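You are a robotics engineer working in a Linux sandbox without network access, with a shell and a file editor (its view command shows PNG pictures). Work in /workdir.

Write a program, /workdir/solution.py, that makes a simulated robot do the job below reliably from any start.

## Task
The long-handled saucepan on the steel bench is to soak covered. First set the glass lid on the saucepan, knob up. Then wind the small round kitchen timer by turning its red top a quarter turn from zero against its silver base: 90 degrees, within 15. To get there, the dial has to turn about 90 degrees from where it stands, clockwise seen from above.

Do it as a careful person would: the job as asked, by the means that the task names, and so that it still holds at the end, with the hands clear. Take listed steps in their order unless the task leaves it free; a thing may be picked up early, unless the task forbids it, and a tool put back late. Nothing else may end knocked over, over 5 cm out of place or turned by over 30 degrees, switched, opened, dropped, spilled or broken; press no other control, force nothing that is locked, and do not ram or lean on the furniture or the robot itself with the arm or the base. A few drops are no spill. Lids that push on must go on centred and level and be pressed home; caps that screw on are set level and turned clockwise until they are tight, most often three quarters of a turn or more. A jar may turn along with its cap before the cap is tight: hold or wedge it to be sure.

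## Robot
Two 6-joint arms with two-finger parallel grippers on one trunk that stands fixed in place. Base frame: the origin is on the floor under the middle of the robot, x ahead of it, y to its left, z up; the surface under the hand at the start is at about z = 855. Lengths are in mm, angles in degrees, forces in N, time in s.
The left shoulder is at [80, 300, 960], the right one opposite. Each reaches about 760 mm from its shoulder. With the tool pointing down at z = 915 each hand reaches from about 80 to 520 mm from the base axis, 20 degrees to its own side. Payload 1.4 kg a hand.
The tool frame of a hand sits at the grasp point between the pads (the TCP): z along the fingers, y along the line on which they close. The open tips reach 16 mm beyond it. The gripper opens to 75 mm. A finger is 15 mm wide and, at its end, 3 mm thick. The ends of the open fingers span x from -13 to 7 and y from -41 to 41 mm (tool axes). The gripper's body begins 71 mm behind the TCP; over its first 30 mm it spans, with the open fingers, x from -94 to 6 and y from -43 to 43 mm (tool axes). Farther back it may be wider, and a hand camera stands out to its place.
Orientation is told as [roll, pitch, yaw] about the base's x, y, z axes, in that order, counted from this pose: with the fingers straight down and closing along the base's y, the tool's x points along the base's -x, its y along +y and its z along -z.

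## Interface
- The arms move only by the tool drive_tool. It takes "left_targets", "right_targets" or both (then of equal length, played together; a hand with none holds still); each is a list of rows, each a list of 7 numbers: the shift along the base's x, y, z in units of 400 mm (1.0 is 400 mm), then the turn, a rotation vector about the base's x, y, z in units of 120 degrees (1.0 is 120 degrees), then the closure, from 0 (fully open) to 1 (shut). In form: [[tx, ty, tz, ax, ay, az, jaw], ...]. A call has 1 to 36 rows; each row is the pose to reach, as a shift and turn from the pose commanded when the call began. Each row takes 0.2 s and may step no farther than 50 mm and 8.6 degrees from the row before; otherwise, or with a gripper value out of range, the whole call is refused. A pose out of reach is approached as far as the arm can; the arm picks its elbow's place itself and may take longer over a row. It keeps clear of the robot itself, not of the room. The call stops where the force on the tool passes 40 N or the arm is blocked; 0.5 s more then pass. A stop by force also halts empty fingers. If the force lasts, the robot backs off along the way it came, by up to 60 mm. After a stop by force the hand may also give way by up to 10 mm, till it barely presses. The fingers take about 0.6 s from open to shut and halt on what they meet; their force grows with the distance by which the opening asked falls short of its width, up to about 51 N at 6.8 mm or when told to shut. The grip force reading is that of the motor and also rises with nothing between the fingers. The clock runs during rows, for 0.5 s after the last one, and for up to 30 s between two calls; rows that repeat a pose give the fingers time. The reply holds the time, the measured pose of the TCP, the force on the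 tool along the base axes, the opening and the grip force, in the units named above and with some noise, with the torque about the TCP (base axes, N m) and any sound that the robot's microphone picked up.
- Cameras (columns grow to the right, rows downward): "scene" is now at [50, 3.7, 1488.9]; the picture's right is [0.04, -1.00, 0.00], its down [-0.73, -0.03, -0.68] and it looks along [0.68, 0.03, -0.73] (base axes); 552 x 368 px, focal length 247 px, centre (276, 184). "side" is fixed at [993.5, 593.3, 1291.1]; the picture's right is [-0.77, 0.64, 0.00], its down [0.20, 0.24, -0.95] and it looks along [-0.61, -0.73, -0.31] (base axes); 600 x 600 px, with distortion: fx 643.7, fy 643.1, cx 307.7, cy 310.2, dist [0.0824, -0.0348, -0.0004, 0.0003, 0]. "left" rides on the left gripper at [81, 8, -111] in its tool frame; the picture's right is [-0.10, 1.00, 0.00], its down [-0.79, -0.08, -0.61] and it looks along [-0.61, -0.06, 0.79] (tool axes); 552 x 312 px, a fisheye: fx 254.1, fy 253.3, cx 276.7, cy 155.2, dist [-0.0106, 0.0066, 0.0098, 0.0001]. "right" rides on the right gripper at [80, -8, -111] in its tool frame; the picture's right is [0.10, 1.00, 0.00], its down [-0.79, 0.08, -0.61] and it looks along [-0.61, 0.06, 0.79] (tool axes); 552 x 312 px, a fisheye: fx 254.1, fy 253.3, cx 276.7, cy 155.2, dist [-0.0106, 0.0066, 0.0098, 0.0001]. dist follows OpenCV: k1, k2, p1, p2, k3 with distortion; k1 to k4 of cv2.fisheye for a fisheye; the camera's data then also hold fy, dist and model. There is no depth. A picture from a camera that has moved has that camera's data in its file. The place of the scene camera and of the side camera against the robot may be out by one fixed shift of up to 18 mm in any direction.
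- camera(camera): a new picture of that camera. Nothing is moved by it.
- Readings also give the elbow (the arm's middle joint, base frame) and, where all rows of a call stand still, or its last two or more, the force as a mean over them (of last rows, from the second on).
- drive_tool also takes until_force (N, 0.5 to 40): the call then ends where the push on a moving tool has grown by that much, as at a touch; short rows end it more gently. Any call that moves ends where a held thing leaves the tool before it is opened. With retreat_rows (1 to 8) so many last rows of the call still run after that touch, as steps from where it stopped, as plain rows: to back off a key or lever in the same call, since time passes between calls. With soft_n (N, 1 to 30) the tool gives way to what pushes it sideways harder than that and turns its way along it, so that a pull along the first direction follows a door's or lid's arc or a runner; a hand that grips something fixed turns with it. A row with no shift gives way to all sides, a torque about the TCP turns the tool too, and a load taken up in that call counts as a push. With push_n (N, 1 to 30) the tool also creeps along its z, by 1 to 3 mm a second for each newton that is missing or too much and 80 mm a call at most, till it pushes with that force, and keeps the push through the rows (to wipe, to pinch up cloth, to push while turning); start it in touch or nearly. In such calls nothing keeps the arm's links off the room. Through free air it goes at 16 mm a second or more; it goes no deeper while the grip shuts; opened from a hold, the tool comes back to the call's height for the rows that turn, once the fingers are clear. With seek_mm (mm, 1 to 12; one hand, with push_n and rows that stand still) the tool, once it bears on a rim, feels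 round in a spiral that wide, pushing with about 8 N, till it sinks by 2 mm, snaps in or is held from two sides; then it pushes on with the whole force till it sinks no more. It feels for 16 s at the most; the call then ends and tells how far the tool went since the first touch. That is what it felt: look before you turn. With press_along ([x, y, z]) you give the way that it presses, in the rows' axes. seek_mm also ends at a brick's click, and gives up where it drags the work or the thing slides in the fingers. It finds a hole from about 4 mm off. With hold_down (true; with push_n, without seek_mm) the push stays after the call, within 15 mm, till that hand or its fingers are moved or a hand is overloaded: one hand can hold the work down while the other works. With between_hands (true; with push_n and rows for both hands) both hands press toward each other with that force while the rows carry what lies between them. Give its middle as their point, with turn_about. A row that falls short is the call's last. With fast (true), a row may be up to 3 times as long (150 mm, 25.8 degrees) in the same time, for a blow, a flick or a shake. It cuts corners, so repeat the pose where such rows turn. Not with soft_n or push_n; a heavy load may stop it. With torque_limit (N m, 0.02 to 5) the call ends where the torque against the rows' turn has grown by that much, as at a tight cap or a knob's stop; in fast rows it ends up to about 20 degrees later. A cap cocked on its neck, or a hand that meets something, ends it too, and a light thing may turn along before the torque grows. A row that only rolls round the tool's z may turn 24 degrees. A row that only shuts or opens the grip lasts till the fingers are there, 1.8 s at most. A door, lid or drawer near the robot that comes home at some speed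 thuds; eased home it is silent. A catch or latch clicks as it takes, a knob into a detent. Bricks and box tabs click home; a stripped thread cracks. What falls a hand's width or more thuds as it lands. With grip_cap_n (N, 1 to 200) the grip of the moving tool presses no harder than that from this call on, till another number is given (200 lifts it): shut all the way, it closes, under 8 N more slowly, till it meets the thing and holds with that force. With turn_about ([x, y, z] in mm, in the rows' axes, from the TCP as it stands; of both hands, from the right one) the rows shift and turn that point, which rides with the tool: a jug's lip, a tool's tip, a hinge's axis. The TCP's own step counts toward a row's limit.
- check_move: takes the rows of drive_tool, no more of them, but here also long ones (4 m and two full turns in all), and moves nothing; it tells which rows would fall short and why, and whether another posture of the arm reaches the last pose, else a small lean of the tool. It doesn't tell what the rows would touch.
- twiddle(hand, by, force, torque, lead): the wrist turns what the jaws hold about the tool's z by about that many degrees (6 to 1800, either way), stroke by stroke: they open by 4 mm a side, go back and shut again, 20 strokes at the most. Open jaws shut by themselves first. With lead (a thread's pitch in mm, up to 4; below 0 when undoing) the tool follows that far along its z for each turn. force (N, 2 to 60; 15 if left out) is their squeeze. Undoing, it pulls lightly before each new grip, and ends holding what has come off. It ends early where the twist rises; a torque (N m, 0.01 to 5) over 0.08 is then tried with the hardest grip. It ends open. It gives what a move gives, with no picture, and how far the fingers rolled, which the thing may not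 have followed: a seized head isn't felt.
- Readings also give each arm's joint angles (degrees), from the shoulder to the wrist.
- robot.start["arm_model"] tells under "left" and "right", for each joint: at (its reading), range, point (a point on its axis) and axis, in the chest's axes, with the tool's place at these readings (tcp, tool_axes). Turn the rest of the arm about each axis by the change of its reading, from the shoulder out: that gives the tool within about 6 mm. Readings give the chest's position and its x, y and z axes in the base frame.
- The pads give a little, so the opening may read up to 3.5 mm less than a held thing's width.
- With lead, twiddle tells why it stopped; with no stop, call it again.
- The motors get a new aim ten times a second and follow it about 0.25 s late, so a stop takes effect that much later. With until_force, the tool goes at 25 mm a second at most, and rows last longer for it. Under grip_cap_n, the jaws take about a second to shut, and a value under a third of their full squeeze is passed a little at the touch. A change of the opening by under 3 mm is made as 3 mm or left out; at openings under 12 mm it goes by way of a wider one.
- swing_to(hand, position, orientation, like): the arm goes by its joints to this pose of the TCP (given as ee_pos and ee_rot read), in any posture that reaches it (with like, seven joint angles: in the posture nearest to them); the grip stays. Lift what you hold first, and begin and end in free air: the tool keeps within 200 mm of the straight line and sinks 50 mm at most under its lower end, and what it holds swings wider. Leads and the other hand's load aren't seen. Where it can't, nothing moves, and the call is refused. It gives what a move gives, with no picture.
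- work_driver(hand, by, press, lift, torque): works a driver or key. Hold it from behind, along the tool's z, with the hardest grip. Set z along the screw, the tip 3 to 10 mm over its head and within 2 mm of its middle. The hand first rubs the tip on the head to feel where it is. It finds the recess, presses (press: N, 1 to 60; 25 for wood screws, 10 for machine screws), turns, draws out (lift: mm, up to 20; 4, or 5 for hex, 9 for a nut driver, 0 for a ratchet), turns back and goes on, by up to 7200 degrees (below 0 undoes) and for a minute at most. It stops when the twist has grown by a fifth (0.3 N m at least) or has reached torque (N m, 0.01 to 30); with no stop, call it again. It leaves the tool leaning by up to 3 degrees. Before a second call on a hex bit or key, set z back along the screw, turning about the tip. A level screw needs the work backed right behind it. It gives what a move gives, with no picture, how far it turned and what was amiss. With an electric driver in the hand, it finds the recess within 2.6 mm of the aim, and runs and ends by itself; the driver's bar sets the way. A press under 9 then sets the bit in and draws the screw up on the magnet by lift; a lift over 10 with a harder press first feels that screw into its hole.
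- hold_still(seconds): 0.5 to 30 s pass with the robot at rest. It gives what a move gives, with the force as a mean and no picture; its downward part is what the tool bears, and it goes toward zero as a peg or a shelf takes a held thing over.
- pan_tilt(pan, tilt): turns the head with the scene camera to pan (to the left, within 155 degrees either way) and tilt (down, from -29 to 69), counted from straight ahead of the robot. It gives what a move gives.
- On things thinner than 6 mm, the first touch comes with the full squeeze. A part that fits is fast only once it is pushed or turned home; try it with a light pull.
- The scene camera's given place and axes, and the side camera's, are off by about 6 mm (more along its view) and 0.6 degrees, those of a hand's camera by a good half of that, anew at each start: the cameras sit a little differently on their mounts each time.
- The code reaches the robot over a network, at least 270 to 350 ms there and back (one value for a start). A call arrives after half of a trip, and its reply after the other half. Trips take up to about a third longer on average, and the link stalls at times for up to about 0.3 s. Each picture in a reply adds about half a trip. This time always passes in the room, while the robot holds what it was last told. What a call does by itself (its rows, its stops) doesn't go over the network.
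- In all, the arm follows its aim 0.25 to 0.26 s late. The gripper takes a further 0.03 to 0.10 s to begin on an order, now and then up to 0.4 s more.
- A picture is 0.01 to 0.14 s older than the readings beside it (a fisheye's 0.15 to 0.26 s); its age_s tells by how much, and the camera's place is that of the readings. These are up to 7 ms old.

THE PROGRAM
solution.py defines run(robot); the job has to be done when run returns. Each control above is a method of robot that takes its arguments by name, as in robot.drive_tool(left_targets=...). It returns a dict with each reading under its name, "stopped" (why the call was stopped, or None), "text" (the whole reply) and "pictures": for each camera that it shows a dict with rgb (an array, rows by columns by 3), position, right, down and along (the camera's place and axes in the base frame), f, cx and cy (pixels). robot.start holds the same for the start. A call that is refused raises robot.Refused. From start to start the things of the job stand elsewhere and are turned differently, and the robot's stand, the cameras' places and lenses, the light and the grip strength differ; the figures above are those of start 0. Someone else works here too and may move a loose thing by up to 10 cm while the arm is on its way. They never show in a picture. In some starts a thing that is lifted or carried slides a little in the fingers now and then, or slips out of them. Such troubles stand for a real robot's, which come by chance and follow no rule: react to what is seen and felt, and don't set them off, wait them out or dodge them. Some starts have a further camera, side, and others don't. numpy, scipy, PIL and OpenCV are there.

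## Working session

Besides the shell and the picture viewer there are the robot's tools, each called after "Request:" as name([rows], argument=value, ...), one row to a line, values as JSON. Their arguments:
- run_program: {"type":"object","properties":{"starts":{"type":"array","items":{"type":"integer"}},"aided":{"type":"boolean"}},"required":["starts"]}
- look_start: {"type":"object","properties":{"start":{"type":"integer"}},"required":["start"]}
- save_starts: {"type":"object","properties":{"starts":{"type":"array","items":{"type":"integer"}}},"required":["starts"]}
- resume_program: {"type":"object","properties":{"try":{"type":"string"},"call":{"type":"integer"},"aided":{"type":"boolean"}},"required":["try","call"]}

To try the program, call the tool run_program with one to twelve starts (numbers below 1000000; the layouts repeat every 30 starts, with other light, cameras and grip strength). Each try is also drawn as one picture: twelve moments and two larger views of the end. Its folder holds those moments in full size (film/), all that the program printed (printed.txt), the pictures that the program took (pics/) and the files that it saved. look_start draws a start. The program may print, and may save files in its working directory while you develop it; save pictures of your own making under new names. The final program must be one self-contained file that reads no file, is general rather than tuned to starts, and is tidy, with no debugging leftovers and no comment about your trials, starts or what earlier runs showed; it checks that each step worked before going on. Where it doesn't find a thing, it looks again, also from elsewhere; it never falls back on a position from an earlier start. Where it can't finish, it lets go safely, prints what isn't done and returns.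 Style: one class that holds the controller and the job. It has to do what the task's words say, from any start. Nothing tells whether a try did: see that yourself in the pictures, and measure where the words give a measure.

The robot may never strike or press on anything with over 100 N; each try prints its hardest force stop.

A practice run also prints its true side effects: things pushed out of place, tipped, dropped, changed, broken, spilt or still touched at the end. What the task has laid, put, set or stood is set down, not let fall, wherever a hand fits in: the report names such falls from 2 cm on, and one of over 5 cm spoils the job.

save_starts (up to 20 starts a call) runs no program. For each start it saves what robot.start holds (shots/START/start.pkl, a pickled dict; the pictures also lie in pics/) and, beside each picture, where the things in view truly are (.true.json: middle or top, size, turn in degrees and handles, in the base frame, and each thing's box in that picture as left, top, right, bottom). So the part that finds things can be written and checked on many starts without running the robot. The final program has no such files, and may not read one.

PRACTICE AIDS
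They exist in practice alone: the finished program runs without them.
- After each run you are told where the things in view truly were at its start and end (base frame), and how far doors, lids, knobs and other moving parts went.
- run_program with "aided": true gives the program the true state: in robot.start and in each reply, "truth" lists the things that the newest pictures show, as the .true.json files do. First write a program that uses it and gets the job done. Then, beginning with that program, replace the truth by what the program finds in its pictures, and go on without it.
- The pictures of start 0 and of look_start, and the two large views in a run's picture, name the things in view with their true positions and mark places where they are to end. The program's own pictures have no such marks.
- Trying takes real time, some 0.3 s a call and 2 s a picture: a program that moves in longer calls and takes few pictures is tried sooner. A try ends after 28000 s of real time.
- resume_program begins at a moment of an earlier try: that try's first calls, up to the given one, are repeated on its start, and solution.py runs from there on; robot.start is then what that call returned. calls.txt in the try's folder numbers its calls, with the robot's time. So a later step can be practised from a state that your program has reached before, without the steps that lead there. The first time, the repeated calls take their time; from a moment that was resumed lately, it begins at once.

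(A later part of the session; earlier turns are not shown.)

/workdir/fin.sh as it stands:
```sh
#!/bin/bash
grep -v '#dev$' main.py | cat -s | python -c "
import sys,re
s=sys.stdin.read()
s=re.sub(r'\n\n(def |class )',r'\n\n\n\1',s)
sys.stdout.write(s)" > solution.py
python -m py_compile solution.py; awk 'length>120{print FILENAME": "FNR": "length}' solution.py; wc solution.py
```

```bash
cd /workdir && cp final_v2.py solution.py && ls runs | tail -6
```

```text
034_start236
035_start221
036_start101
036_start221
036_start224
036_start236
```

```bash
cd /workdir && ./fin.sh && cp solution.py final_v3.py && diff final_v2.py final_v3.py; grep -n "note\|#dev\|open(" solution.py; ls runs | sed 's/.*start//' | sort -n | uniq | tr '\n' ' '
```

```text
  764  4578 35498 solution.py
485c485,489
<             lid = self.locate(self.look(hand), part, lid, spread, tilt)
---
>             lid, score = fit(self.look(hand), part, lid, spread, tilt)
>             if score < LEAST_SCORE[part]:
>                 if length(knob - self.position(hand)) < 8:
>                     break  # from this close the lid's edge can hide the knob; the grip tells whether it is there
>                 raise RuntimeError('the %s is not where it was expected' % part)
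562c566
<                 self.lift(hand, 35, flat)
---
>                 self.lift(hand, 35, tool(self.heading(hand, self.pan), angle(flat[:, 2], -UP)))
0 1 2 3 4 5 6 7 8 9 10 11 12 13 14 15 16 17 19 20 21 25 26 28 29 30 32 34 35 37 39 40 43 46 48 101 113 115 117 118 119 133 141 142 144 211 213 216 218 221 222 224 225 227 229 230 236 
```

Request:
run_program(starts=[600,601,602,603,604,605,606,607,608,609,610,611], aided=false)

```text
start 600: the program ran to its end; ended at 235 s after 155 calls; force stops 0; side effects: none; picture: runs/037_start600/film.png
truly, at the start (base frame, mm): saucepan lid middle [570.0, -220.0, 884.0], turned -90.0 degrees; saucepan middle [630.0, -83.0, 904.0], turned -90.0 degrees; dial middle [561.0, 158.0, 903.0], turned to 0.0 degrees (shut 0.0, open 355.0); kitchen timer middle [561.0, 158.0, 872.0], turned -51.0 degrees; cutlery drawer middle [564.0, -475.0, 680.0], slid to 0.0 (shut 0.0, open 400.0); sponge middle [670.0, 530.0, 871.0]; utensil drawer middle [569.0, -5.0, 704.0], slid to 0.0 (shut 0.0, open 400.0); carrot end middle [785.0, 225.0, 863.0], turned -10.0 degrees; scouring pad middle [800.0, -240.0, 860.0], turned -90.0 degrees; carrot end middle [825.0, 210.0, 863.0], turned -90.0 degrees; steam pan middle [760.0, -560.0, 905.0], turned -90.0 degrees
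truly, at the end (base frame, mm): saucepan lid middle [635.0, 2.0, 970.0], turned -71.0 degrees; saucepan middle [633.0, -81.0, 904.0], turned -91.0 degrees; dial middle [560.0, 158.0, 903.0], turned to 91.8 degrees (shut 0.0, open 355.0); kitchen timer middle [560.0, 158.0, 872.0], turned -48.0 degrees; sponge middle [670.0, 530.0, 871.0]; cutlery drawer middle [564.0, -475.0, 680.0], slid to 0.0 (shut 0.0, open 400.0)
truly, parts that move: dial turns from 0 (shut) to 355 (open) degrees: 0 at the start, 0 to 93.3 on the way, 91.8 at the end; cutlery drawer slides from 0 (shut) to 400 (open) mm: 0 at the start, 0 to 0 on the way, 0 at the end; utensil drawer slides from 0 (shut) to 400 (open) mm: 0 at the start, 0 to 0 on the way, 0 at the end; towel drawer slides from 0 (shut) to 400 (open) mm: 0 at the start, 0 to 0 on the way, 0 at the end; sanitiser pump slides from 0 (shut) to 20 (open) mm: -0 at the start, -0 to -0 on the way, -0 at the end; dish soap pump slides from 0 (shut) to 20 (open) mm: -0 at the start, -0 to -0 on the way, -0 at the end
Setback: the dial slipped out of the left hand
Setback: the dial slipped out of the left hand
Done: the lid is on and the timer is wound by about 89 degrees.

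start 601: the program ran to its end; ended at 192 s after 121 calls; force stops 0; side effects: none; picture: runs/037_start601/film.png
truly, at the start (base frame, mm): saucepan lid middle [520.0, -170.0, 884.0], turned -90.0 degrees; saucepan middle [580.0, -33.0, 904.0], turned -90.0 degrees; dial middle [359.0, 213.0, 903.0], turned to 0.0 degrees (shut 0.0, open 355.0); kitchen timer middle [359.0, 213.0, 872.0], turned 37.0 degrees; cutlery drawer middle [514.0, -425.0, 680.0], slid to 0.0 (shut 0.0, open 400.0); utensil drawer middle [519.0, 45.0, 704.0], slid to 0.0 (shut 0.0, open 400.0); carrot end middle [735.0, 275.0, 863.0], turned -10.0 degrees; sponge middle [620.0, 580.0, 871.0]; scouring pad middle [750.0, -190.0, 860.0], turned -90.0 degrees; steam pan middle [710.0, -510.0, 905.0], turned -90.0 degrees; carrot end middle [775.0, 260.0, 863.0], turned -90.0 degrees; carrot end middle [800.0, 220.0, 863.0], turned -50.0 degrees
truly, at the end (base frame, mm): saucepan lid middle [596.0, 60.0, 971.0], turned -64.0 degrees; saucepan middle [598.0, -25.0, 904.0], turned -88.0 degrees; dial middle [355.0, 218.0, 903.0], turned to 91.4 degrees (shut 0.0, open 355.0); kitchen timer middle [355.0, 218.0, 872.0], turned 42.0 degrees; sponge middle [620.0, 580.0, 871.0]; cutlery drawer middle [514.0, -425.0, 680.0], slid to 0.0 (shut 0.0, open 400.0); steam pan middle [710.0, -510.0, 905.0], turned -90.0 degrees; carrot end middle [735.0, 275.0, 863.0], turned -10.0 degrees
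truly, parts that move: dial turns from 0 (shut) to 355 (open) degrees: 0 at the start, 0 to 93.2 on the way, 91.4 at the end; cutlery drawer slides from 0 (shut) to 400 (open) mm: 0 at the start, 0 to 0 on the way, 0 at the end; utensil drawer slides from 0 (shut) to 400 (open) mm: 0 at the start, 0 to 0 on the way, 0 at the end; sanitiser pump slides from 0 (shut) to 20 (open) mm: -0 at the start, -0 to -0 on the way, -0 at the end; dish soap pump slides from 0 (shut) to 20 (open) mm: -0 at the start, -0 to -0 on the way, -0 at the end
Setback: the lid has moved
Done: the lid is on and the timer is wound by about 89 degrees.

start 602: the program ran to its end; ended at 235 s after 157 calls; force stops 0; side effects: none; picture: runs/037_start602/film.png
truly, at the start (base frame, mm): saucepan lid middle [570.0, -220.0, 884.0], turned -90.0 degrees; saucepan middle [630.0, -83.0, 904.0], turned -90.0 degrees; dial middle [480.0, 186.0, 903.0], turned to 0.0 degrees (shut 0.0, open 355.0); kitchen timer middle [480.0, 186.0, 872.0], turned 113.0 degrees; cutlery drawer middle [564.0, -475.0, 680.0], slid to 0.0 (shut 0.0, open 400.0); sponge middle [670.0, 530.0, 871.0]; utensil drawer middle [569.0, -5.0, 704.0], slid to 0.0 (shut 0.0, open 400.0); carrot end middle [785.0, 225.0, 863.0], turned -10.0 degrees; scouring pad middle [800.0, -240.0, 860.0], turned -90.0 degrees; steam pan middle [760.0, -560.0, 905.0], turned -90.0 degrees
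truly, at the end (base frame, mm): saucepan lid middle [640.0, 7.0, 970.0], turned -72.0 degrees; saucepan middle [637.0, -77.0, 904.0], turned -92.0 degrees; dial middle [481.0, 185.0, 903.0], turned to 91.9 degrees (shut 0.0, open 355.0); kitchen timer middle [481.0, 185.0, 872.0], turned 114.0 degrees; sponge middle [670.0, 530.0, 871.0]; cutlery drawer middle [564.0, -475.0, 680.0], slid to 0.0 (shut 0.0, open 400.0)
truly, parts that move: dial turns from 0 (shut) to 355 (open) degrees: 0 at the start, 0 to 93.4 on the way, 91.9 at the end; cutlery drawer slides from 0 (shut) to 400 (open) mm: 0 at the start, 0 to 0 on the way, 0 at the end; utensil drawer slides from 0 (shut) to 400 (open) mm: 0 at the start, 0 to 0 on the way, 0 at the end; towel drawer slides from 0 (shut) to 400 (open) mm: 0 at the start, 0 to 0 on the way, 0 at the end; sanitiser pump slides from 0 (shut) to 20 (open) mm: -0 at the start, -0 to -0 on the way, -0 at the end; dish soap pump slides from 0 (shut) to 20 (open) mm: -0 at the start, -0 to -0 on the way, -0 at the end
Done: the lid is on and the timer is wound by about 90 degrees.

start 603: the program ran to its end; ended at 199 s after 131 calls; force stops 0; side effects: none; picture: runs/037_start603/film.png
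truly, at the start (base frame, mm): saucepan lid middle [520.0, -170.0, 884.0], turned -90.0 degrees; saucepan middle [580.0, -33.0, 904.0], turned -90.0 degrees; dial middle [456.0, 228.0, 903.0], turned to 0.0 degrees (shut 0.0, open 355.0); kitchen timer middle [456.0, 228.0, 872.0], turned 163.0 degrees; cutlery drawer middle [514.0, -425.0, 680.0], slid to 0.0 (shut 0.0, open 400.0); scouring pad middle [750.0, -190.0, 860.0], turned -90.0 degrees; steam pan middle [710.0, -510.0, 905.0], turned -90.0 degrees; utensil drawer middle [519.0, 45.0, 704.0], slid to 0.0 (shut 0.0, open 400.0); sponge middle [620.0, 580.0, 871.0]; carrot end middle [735.0, 275.0, 863.0], turned -10.0 degrees
truly, at the end (base frame, mm): saucepan lid middle [589.0, 56.0, 971.0], turned -72.0 degrees; saucepan middle [585.0, -27.0, 904.0], turned -92.0 degrees; dial middle [458.0, 230.0, 903.0], turned to 90.9 degrees (shut 0.0, open 355.0); kitchen timer middle [458.0, 230.0, 872.0], turned 163.0 degrees; sponge middle [620.0, 580.0, 871.0]; cutlery drawer middle [514.0, -425.0, 680.0], slid to 0.0 (shut 0.0, open 400.0); steam pan middle [710.0, -510.0, 905.0], turned -90.0 degrees; carrot end middle [735.0, 275.0, 863.0], turned -10.0 degrees
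truly, parts that move: dial turns from 0 (shut) to 355 (open) degrees: 0 at the start, 0 to 92.4 on the way, 90.9 at the end; cutlery drawer slides from 0 (shut) to 400 (open) mm: 0 at the start, 0 to 0 on the way, 0 at the end; utensil drawer slides from 0 (shut) to 400 (open) mm: 0 at the start, 0 to 0 on the way, 0 at the end; towel drawer slides from 0 (shut) to 400 (open) mm: 0 at the start, 0 to 0 on the way, 0 at the end; sanitiser pump slides from 0 (shut) to 20 (open) mm: -0 at the start, -0 to -0 on the way, -0 at the end; dish soap pump slides from 0 (shut) to 20 (open) mm: -0 at the start, -0 to -0 on the way, -0 at the end
Setback: the dial slipped out of the left hand
Done: the lid is on and the timer is wound by about 89 degrees.

start 604: the program ran to its end; ended at 178 s after 112 calls; force stops 0; side effects: none; picture: runs/037_start604/film.png
truly, at the start (base frame, mm): saucepan lid middle [570.0, -170.0, 884.0], turned -90.0 degrees; saucepan middle [630.0, -33.0, 904.0], turned -90.0 degrees; dial middle [429.0, 177.0, 903.0], turned to 0.0 degrees (shut 0.0, open 355.0); kitchen timer middle [429.0, 177.0, 872.0], turned 37.0 degrees; cutlery drawer middle [564.0, -425.0, 680.0], slid to 0.0 (shut 0.0, open 400.0); utensil drawer middle [569.0, 45.0, 704.0], slid to 0.0 (shut 0.0, open 400.0); carrot end middle [785.0, 275.0, 863.0], turned -10.0 degrees; sponge middle [670.0, 580.0, 871.0]; scouring pad middle [800.0, -190.0, 860.0], turned -90.0 degrees; steam pan middle [760.0, -510.0, 905.0], turned -90.0 degrees; carrot end middle [825.0, 260.0, 863.0], turned -90.0 degrees
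truly, at the end (base frame, mm): saucepan lid middle [632.0, 51.0, 970.0], turned -72.0 degrees; saucepan middle [631.0, -32.0, 904.0], turned -90.0 degrees; dial middle [434.0, 176.0, 903.0], turned to 90.5 degrees (shut 0.0, open 355.0); kitchen timer middle [434.0, 176.0, 872.0], turned 38.0 degrees; sponge middle [670.0, 580.0, 871.0]; cutlery drawer middle [564.0, -425.0, 680.0], slid to 0.0 (shut 0.0, open 400.0)
truly, parts that move: dial turns from 0 (shut) to 355 (open) degrees: 0 at the start, 0 to 92.2 on the way, 90.5 at the end; cutlery drawer slides from 0 (shut) to 400 (open) mm: 0 at the start, 0 to 0 on the way, 0 at the end; utensil drawer slides from 0 (shut) to 400 (open) mm: 0 at the start, 0 to 0 on the way, 0 at the end; towel drawer slides from 0 (shut) to 400 (open) mm: 0 at the start, 0 to 0 on the way, 0 at the end; sanitiser pump slides from 0 (shut) to 20 (open) mm: -0 at the start, -0 to -0 on the way, -0 at the end; dish soap pump slides from 0 (shut) to 20 (open) mm: -0 at the start, -0 to -0 on the way, -0 at the end
Done: the lid is on and the timer is wound by about 89 degrees.

start 605: the program ran to its end; ended at 192 s after 117 calls; force stops 0; side effects: none; picture: runs/037_start605/film.png
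truly, at the start (base frame, mm): saucepan lid middle [570.0, -170.0, 884.0], turned -90.0 degrees; saucepan middle [630.0, -33.0, 904.0], turned -90.0 degrees; dial middle [381.0, 161.0, 903.0], turned to 0.0 degrees (shut 0.0, open 355.0); kitchen timer middle [381.0, 161.0, 872.0], turned -138.0 degrees; cutlery drawer middle [564.0, -425.0, 680.0], slid to 0.0 (shut 0.0, open 400.0); utensil drawer middle [569.0, 45.0, 704.0], slid to 0.0 (shut 0.0, open 400.0); carrot end middle [785.0, 275.0, 863.0], turned -10.0 degrees; sponge middle [670.0, 580.0, 871.0]; scouring pad middle [800.0, -190.0, 860.0], turned -90.0 degrees; steam pan middle [760.0, -510.0, 905.0], turned -90.0 degrees
truly, at the end (base frame, mm): saucepan lid middle [629.0, 51.0, 970.0], turned -65.0 degrees; saucepan middle [630.0, -33.0, 904.0], turned -90.0 degrees; dial middle [388.0, 159.0, 903.0], turned to 88.1 degrees (shut 0.0, open 355.0); kitchen timer middle [388.0, 159.0, 872.0], turned -135.0 degrees; sponge middle [670.0, 580.0, 871.0]; cutlery drawer middle [564.0, -425.0, 680.0], slid to 0.0 (shut 0.0, open 400.0)
truly, parts that move: dial turns from 0 (shut) to 355 (open) degrees: 0 at the start, 0 to 89.7 on the way, 88.1 at the end; cutlery drawer slides from 0 (shut) to 400 (open) mm: 0 at the start, 0 to 0 on the way, 0 at the end; utensil drawer slides from 0 (shut) to 400 (open) mm: 0 at the start, 0 to 0 on the way, 0 at the end; sanitiser pump slides from 0 (shut) to 20 (open) mm: -0 at the start, -0 to -0 on the way, -0 at the end; dish soap pump slides from 0 (shut) to 20 (open) mm: -0 at the start, -0 to -0 on the way, -0 at the end
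Setback: the lid has moved
Done: the lid is on and the timer is wound by about 88 degrees.

start 606: the program ran to its end; ended at 306 s after 200 calls; force stops 0; side effects: none; picture: runs/037_start606/film.png
truly, at the start (base frame, mm): saucepan lid middle [570.0, -220.0, 884.0], turned -90.0 degrees; saucepan middle [630.0, -83.0, 904.0], turned -90.0 degrees; dial middle [576.0, 145.0, 903.0], turned to 0.0 degrees (shut 0.0, open 355.0); kitchen timer middle [576.0, 145.0, 872.0], turned 59.0 degrees; cutlery drawer middle [564.0, -475.0, 680.0], slid to 0.0 (shut 0.0, open 400.0); sponge middle [670.0, 530.0, 871.0]; utensil drawer middle [569.0, -5.0, 704.0], slid to 0.0 (shut 0.0, open 400.0); carrot end middle [785.0, 225.0, 863.0], turned -10.0 degrees; scouring pad middle [800.0, -240.0, 860.0], turned -90.0 degrees; steam pan middle [760.0, -560.0, 905.0], turned -90.0 degrees
truly, at the end (base frame, mm): saucepan lid middle [638.0, 3.0, 971.0], turned -65.0 degrees; saucepan middle [645.0, -80.0, 904.0], turned -84.0 degrees; dial middle [573.0, 146.0, 903.0], turned to 89.5 degrees (shut 0.0, open 355.0); kitchen timer middle [573.0, 146.0, 872.0], turned 58.0 degrees; sponge middle [670.0, 530.0, 871.0]; cutlery drawer middle [564.0, -475.0, 680.0], slid to 0.0 (shut 0.0, open 400.0)
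truly, parts that move: dial turns from 0 (shut) to 355 (open) degrees: 0 at the start, 0 to 91 on the way, 89.5 at the end; cutlery drawer slides from 0 (shut) to 400 (open) mm: 0 at the start, 0 to 0 on the way, 0 at the end; utensil drawer slides from 0 (shut) to 400 (open) mm: 0 at the start, 0 to 0 on the way, 0 at the end; sanitiser pump slides from 0 (shut) to 20 (open) mm: -0 at the start, -0 to -0 on the way, -0 at the end; dish soap pump slides from 0 (shut) to 20 (open) mm: -0 at the start, -0 to -0 on the way, -0 at the end; towel drawer slides from 0 (shut) to 400 (open) mm: 0 at the start, 0 to 0 on the way, 0 at the end
Setback: the lid has moved
Setback: the dial slipped out of the left hand
Setback: the left hand has no clean grip on the dial
Setback: the dial slipped out of the left hand
Done: the lid is on and the timer is wound by about 89 degrees.

start 607: the program ran to its end; ended at 170 s after 109 calls; force stops 0; side effects: none; picture: runs/037_start607/film.png
truly, at the start (base frame, mm): saucepan lid middle [570.0, -220.0, 884.0], turned -90.0 degrees; saucepan middle [630.0, -83.0, 904.0], turned -90.0 degrees; dial middle [472.0, 144.0, 903.0], turned to 0.0 degrees (shut 0.0, open 355.0); kitchen timer middle [472.0, 144.0, 872.0], turned 2.0 degrees; cutlery drawer middle [564.0, -475.0, 680.0], slid to 0.0 (shut 0.0, open 400.0); sponge middle [670.0, 530.0, 871.0]; utensil drawer middle [569.0, -5.0, 704.0], slid to 0.0 (shut 0.0, open 400.0); carrot end middle [785.0, 225.0, 863.0], turned -10.0 degrees; scouring pad middle [800.0, -240.0, 860.0], turned -90.0 degrees; carrot end middle [825.0, 210.0, 863.0], turned -90.0 degrees; steam pan middle [760.0, -560.0, 905.0], turned -90.0 degrees
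truly, at the end (base frame, mm): saucepan lid middle [639.0, 7.0, 971.0], turned -72.0 degrees; saucepan middle [637.0, -77.0, 904.0], turned -91.0 degrees; dial middle [471.0, 146.0, 903.0], turned to 90.7 degrees (shut 0.0, open 355.0); kitchen timer middle [471.0, 146.0, 872.0], turned -1.0 degrees; sponge middle [670.0, 530.0, 871.0]; cutlery drawer middle [564.0, -475.0, 680.0], slid to 0.0 (shut 0.0, open 400.0)
truly, parts that move: dial turns from 0 (shut) to 355 (open) degrees: 0 at the start, 0 to 92.2 on the way, 90.7 at the end; cutlery drawer slides from 0 (shut) to 400 (open) mm: 0 at the start, 0 to 0 on the way, 0 at the end; utensil drawer slides from 0 (shut) to 400 (open) mm: 0 at the start, 0 to 0 on the way, 0 at the end; towel drawer slides from 0 (shut) to 400 (open) mm: 0 at the start, 0 to 0 on the way, 0 at the end; sanitiser pump slides from 0 (shut) to 20 (open) mm: -0 at the start, -0 to -0 on the way, -0 at the end; dish soap pump slides from 0 (shut) to 20 (open) mm: -0 at the start, -0 to -0 on the way, -0 at the end
Done: the lid is on and the timer is wound by about 89 degrees.

start 608: the program ran to its end; ended at 241 s after 154 calls; force stops 0; side effects: none; picture: runs/037_start608/film.png
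truly, at the start (base frame, mm): saucepan lid middle [520.0, -170.0, 884.0], turned -90.0 degrees; saucepan middle [580.0, -33.0, 904.0], turned -90.0 degrees; dial middle [381.0, 37.0, 903.0], turned to 0.0 degrees (shut 0.0, open 355.0); kitchen timer middle [381.0, 37.0, 872.0], turned -171.0 degrees; cutlery drawer middle [514.0, -425.0, 680.0], slid to 0.0 (shut 0.0, open 400.0); utensil drawer middle [519.0, 45.0, 704.0], slid to 0.0 (shut 0.0, open 400.0); carrot end middle [735.0, 275.0, 863.0], turned -10.0 degrees; sponge middle [620.0, 580.0, 871.0]; scouring pad middle [750.0, -190.0, 860.0], turned -90.0 degrees; steam pan middle [710.0, -510.0, 905.0], turned -90.0 degrees; carrot end middle [775.0, 260.0, 863.0], turned -90.0 degrees; carrot end middle [800.0, 220.0, 863.0], turned -50.0 degrees
truly, at the end (base frame, mm): saucepan lid middle [589.0, 57.0, 970.0], turned -75.0 degrees; saucepan middle [586.0, -27.0, 904.0], turned -91.0 degrees; dial middle [376.0, 36.0, 903.0], turned to 93.4 degrees (shut 0.0, open 355.0); kitchen timer middle [376.0, 36.0, 872.0], turned -173.0 degrees; sponge middle [620.0, 580.0, 871.0]; cutlery drawer middle [514.0, -425.0, 680.0], slid to 0.0 (shut 0.0, open 400.0); steam pan middle [710.0, -510.0, 905.0], turned -90.0 degrees; carrot end middle [735.0, 275.0, 863.0], turned -10.0 degrees
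truly, parts that move: dial turns from 0 (shut) to 355 (open) degrees: 0 at the start, 0 to 95 on the way, 93.4 at the end; cutlery drawer slides from 0 (shut) to 400 (open) mm: 0 at the start, 0 to 0 on the way, 0 at the end; utensil drawer slides from 0 (shut) to 400 (open) mm: 0 at the start, 0 to 0 on the way, 0 at the end; towel drawer slides from 0 (shut) to 400 (open) mm: 0 at the start, 0 to 0 on the way, 0 at the end; sanitiser pump slides from 0 (shut) to 20 (open) mm: -0 at the start, -0 to -0 on the way, -0 at the end; dish soap pump slides from 0 (shut) to 20 (open) mm: -0 at the start, -0 to -0 on the way, -0 at the end
Setback: the knob slipped out of the right hand
Setback: the dial slipped out of the left hand
Done: the lid is on and the timer is wound by about 89 degrees.

start 609: the program ran to its end; ended at 165 s after 105 calls; force stops 0; side effects: none; picture: runs/037_start609/film.png
truly, at the start (base frame, mm): saucepan lid middle [570.0, -120.0, 884.0], turned -90.0 degrees; saucepan middle [630.0, 17.0, 904.0], turned -90.0 degrees; dial middle [451.0, 68.0, 903.0], turned to 0.0 degrees (shut 0.0, open 355.0); kitchen timer middle [451.0, 68.0, 872.0], turned 43.0 degrees; cutlery drawer middle [564.0, -375.0, 680.0], slid to 0.0 (shut 0.0, open 400.0); utensil drawer middle [569.0, 95.0, 704.0], slid to 0.0 (shut 0.0, open 400.0); carrot end middle [785.0, 325.0, 863.0], turned -10.0 degrees; steam pan middle [760.0, -460.0, 905.0], turned -90.0 degrees; carrot end middle [825.0, 310.0, 863.0], turned -90.0 degrees; sponge middle [670.0, 630.0, 871.0]; scouring pad middle [800.0, -140.0, 860.0], turned -90.0 degrees
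truly, at the end (base frame, mm): saucepan lid middle [629.0, 100.0, 971.0], turned -75.0 degrees; saucepan middle [630.0, 17.0, 904.0], turned -90.0 degrees; dial middle [451.0, 72.0, 903.0], turned to 91.9 degrees (shut 0.0, open 355.0); kitchen timer middle [451.0, 72.0, 872.0], turned 45.0 degrees; cutlery drawer middle [564.0, -375.0, 680.0], slid to 0.0 (shut 0.0, open 400.0); sponge middle [670.0, 630.0, 871.0]; steam pan middle [760.0, -460.0, 905.0], turned -90.0 degrees
truly, parts that move: dial turns from 0 (shut) to 355 (open) degrees: 0 at the start, 0 to 93.5 on the way, 91.9 at the end; cutlery drawer slides from 0 (shut) to 400 (open) mm: 0 at the start, 0 to 0 on the way, 0 at the end; utensil drawer slides from 0 (shut) to 400 (open) mm: 0 at the start, 0 to 0 on the way, 0 at the end; towel drawer slides from 0 (shut) to 400 (open) mm: 0 at the start, 0 to 0 on the way, 0 at the end; sanitiser pump slides from 0 (shut) to 20 (open) mm: -0 at the start, -0 to -0 on the way, -0 at the end; dish soap pump slides from 0 (shut) to 20 (open) mm: -0 at the start, -0 to -0 on the way, -0 at the end
Done: the lid is on and the timer is wound by about 90 degrees.

start 610: the program ran to its end; ended at 188 s after 121 calls; force stops 0; side effects: none; picture: runs/037_start610/film.png
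truly, at the start (base frame, mm): saucepan lid middle [570.0, -120.0, 884.0], turned -90.0 degrees; saucepan middle [630.0, 17.0, 904.0], turned -90.0 degrees; dial middle [416.0, 213.0, 903.0], turned to 0.0 degrees (shut 0.0, open 355.0); kitchen timer middle [416.0, 213.0, 872.0], turned -106.0 degrees; cutlery drawer middle [564.0, -375.0, 680.0], slid to 0.0 (shut 0.0, open 400.0); utensil drawer middle [569.0, 95.0, 704.0], slid to 0.0 (shut 0.0, open 400.0); carrot end middle [785.0, 325.0, 863.0], turned -10.0 degrees; steam pan middle [760.0, -460.0, 905.0], turned -90.0 degrees; carrot end middle [825.0, 310.0, 863.0], turned -90.0 degrees; sponge middle [670.0, 630.0, 871.0]; scouring pad middle [800.0, -140.0, 860.0], turned -90.0 degrees
truly, at the end (base frame, mm): saucepan lid middle [630.0, 100.0, 971.0], turned -70.0 degrees; saucepan middle [634.0, 17.0, 904.0], turned -88.0 degrees; dial middle [414.0, 209.0, 903.0], turned to 91.8 degrees (shut 0.0, open 355.0); kitchen timer middle [414.0, 209.0, 872.0], turned -109.0 degrees; cutlery drawer middle [564.0, -375.0, 680.0], slid to 0.0 (shut 0.0, open 400.0); sponge middle [670.0, 630.0, 871.0]; steam pan middle [760.0, -460.0, 905.0], turned -90.0 degrees
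truly, parts that move: dial turns from 0 (shut) to 355 (open) degrees: 0 at the start, 0 to 93.4 on the way, 91.8 at the end; cutlery drawer slides from 0 (shut) to 400 (open) mm: 0 at the start, 0 to 0 on the way, 0 at the end; utensil drawer slides from 0 (shut) to 400 (open) mm: 0 at the start, 0 to 0 on the way, 0 at the end; sanitiser pump slides from 0 (shut) to 20 (open) mm: -0 at the start, -0 to -0 on the way, -0 at the end; dish soap pump slides from 0 (shut) to 20 (open) mm: -0 at the start, -0 to -0 on the way, -0 at the end; towel drawer slides from 0 (shut) to 400 (open) mm: 0 at the start, 0 to 0 on the way, 0 at the end
Setback: the lid has moved
Done: the lid is on and the timer is wound by about 88 degrees.

start 611: the program ran to its end; ended at 481 s after 311 calls; force stops 0; side effects: none; picture: runs/037_start611/film.png
truly, at the start (base frame, mm): saucepan lid middle [620.0, -120.0, 884.0], turned -90.0 degrees; saucepan middle [680.0, 17.0, 904.0], turned -90.0 degrees; dial middle [542.0, 325.0, 903.0], turned to 0.0 degrees (shut 0.0, open 355.0); kitchen timer middle [542.0, 325.0, 872.0], turned -32.0 degrees; cutlery drawer middle [614.0, -375.0, 680.0], slid to 0.0 (shut 0.0, open 400.0); utensil drawer middle [619.0, 95.0, 704.0], slid to 0.0 (shut 0.0, open 400.0); carrot end middle [835.0, 325.0, 863.0], turned -10.0 degrees; steam pan middle [810.0, -460.0, 905.0], turned -90.0 degrees
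truly, at the end (base frame, mm): saucepan lid middle [699.0, 95.0, 971.0], turned -81.0 degrees; saucepan middle [693.0, 13.0, 904.0], turned -93.0 degrees; dial middle [544.0, 326.0, 903.0], turned to 90.7 degrees (shut 0.0, open 355.0); kitchen timer middle [544.0, 326.0, 872.0], turned -28.0 degrees
truly, parts that move: dial turns from 0 (shut) to 355 (open) degrees: 0 at the start, 0 to 92.4 on the way, 90.7 at the end; cutlery drawer slides from 0 (shut) to 400 (open) mm: 0 at the start, 0 to 0 on the way, 0 at the end; utensil drawer slides from 0 (shut) to 400 (open) mm: 0 at the start, 0 to 0 on the way, 0 at the end; sanitiser pump slides from 0 (shut) to 20 (open) mm: -0 at the start, -0 to -0 on the way, -0 at the end; dish soap pump slides from 0 (shut) to 20 (open) mm: -0 at the start, -0 to -0 on the way, -0 at the end
Setback: the saucepan is not where it was expected
Setback: the held lid is not where it was expected
Setback: the half hidden saucepan is not where it was expected
Setback: the saucepan is not where it was expected
Done: the lid is on and the timer is wound by about 89 degrees.
```

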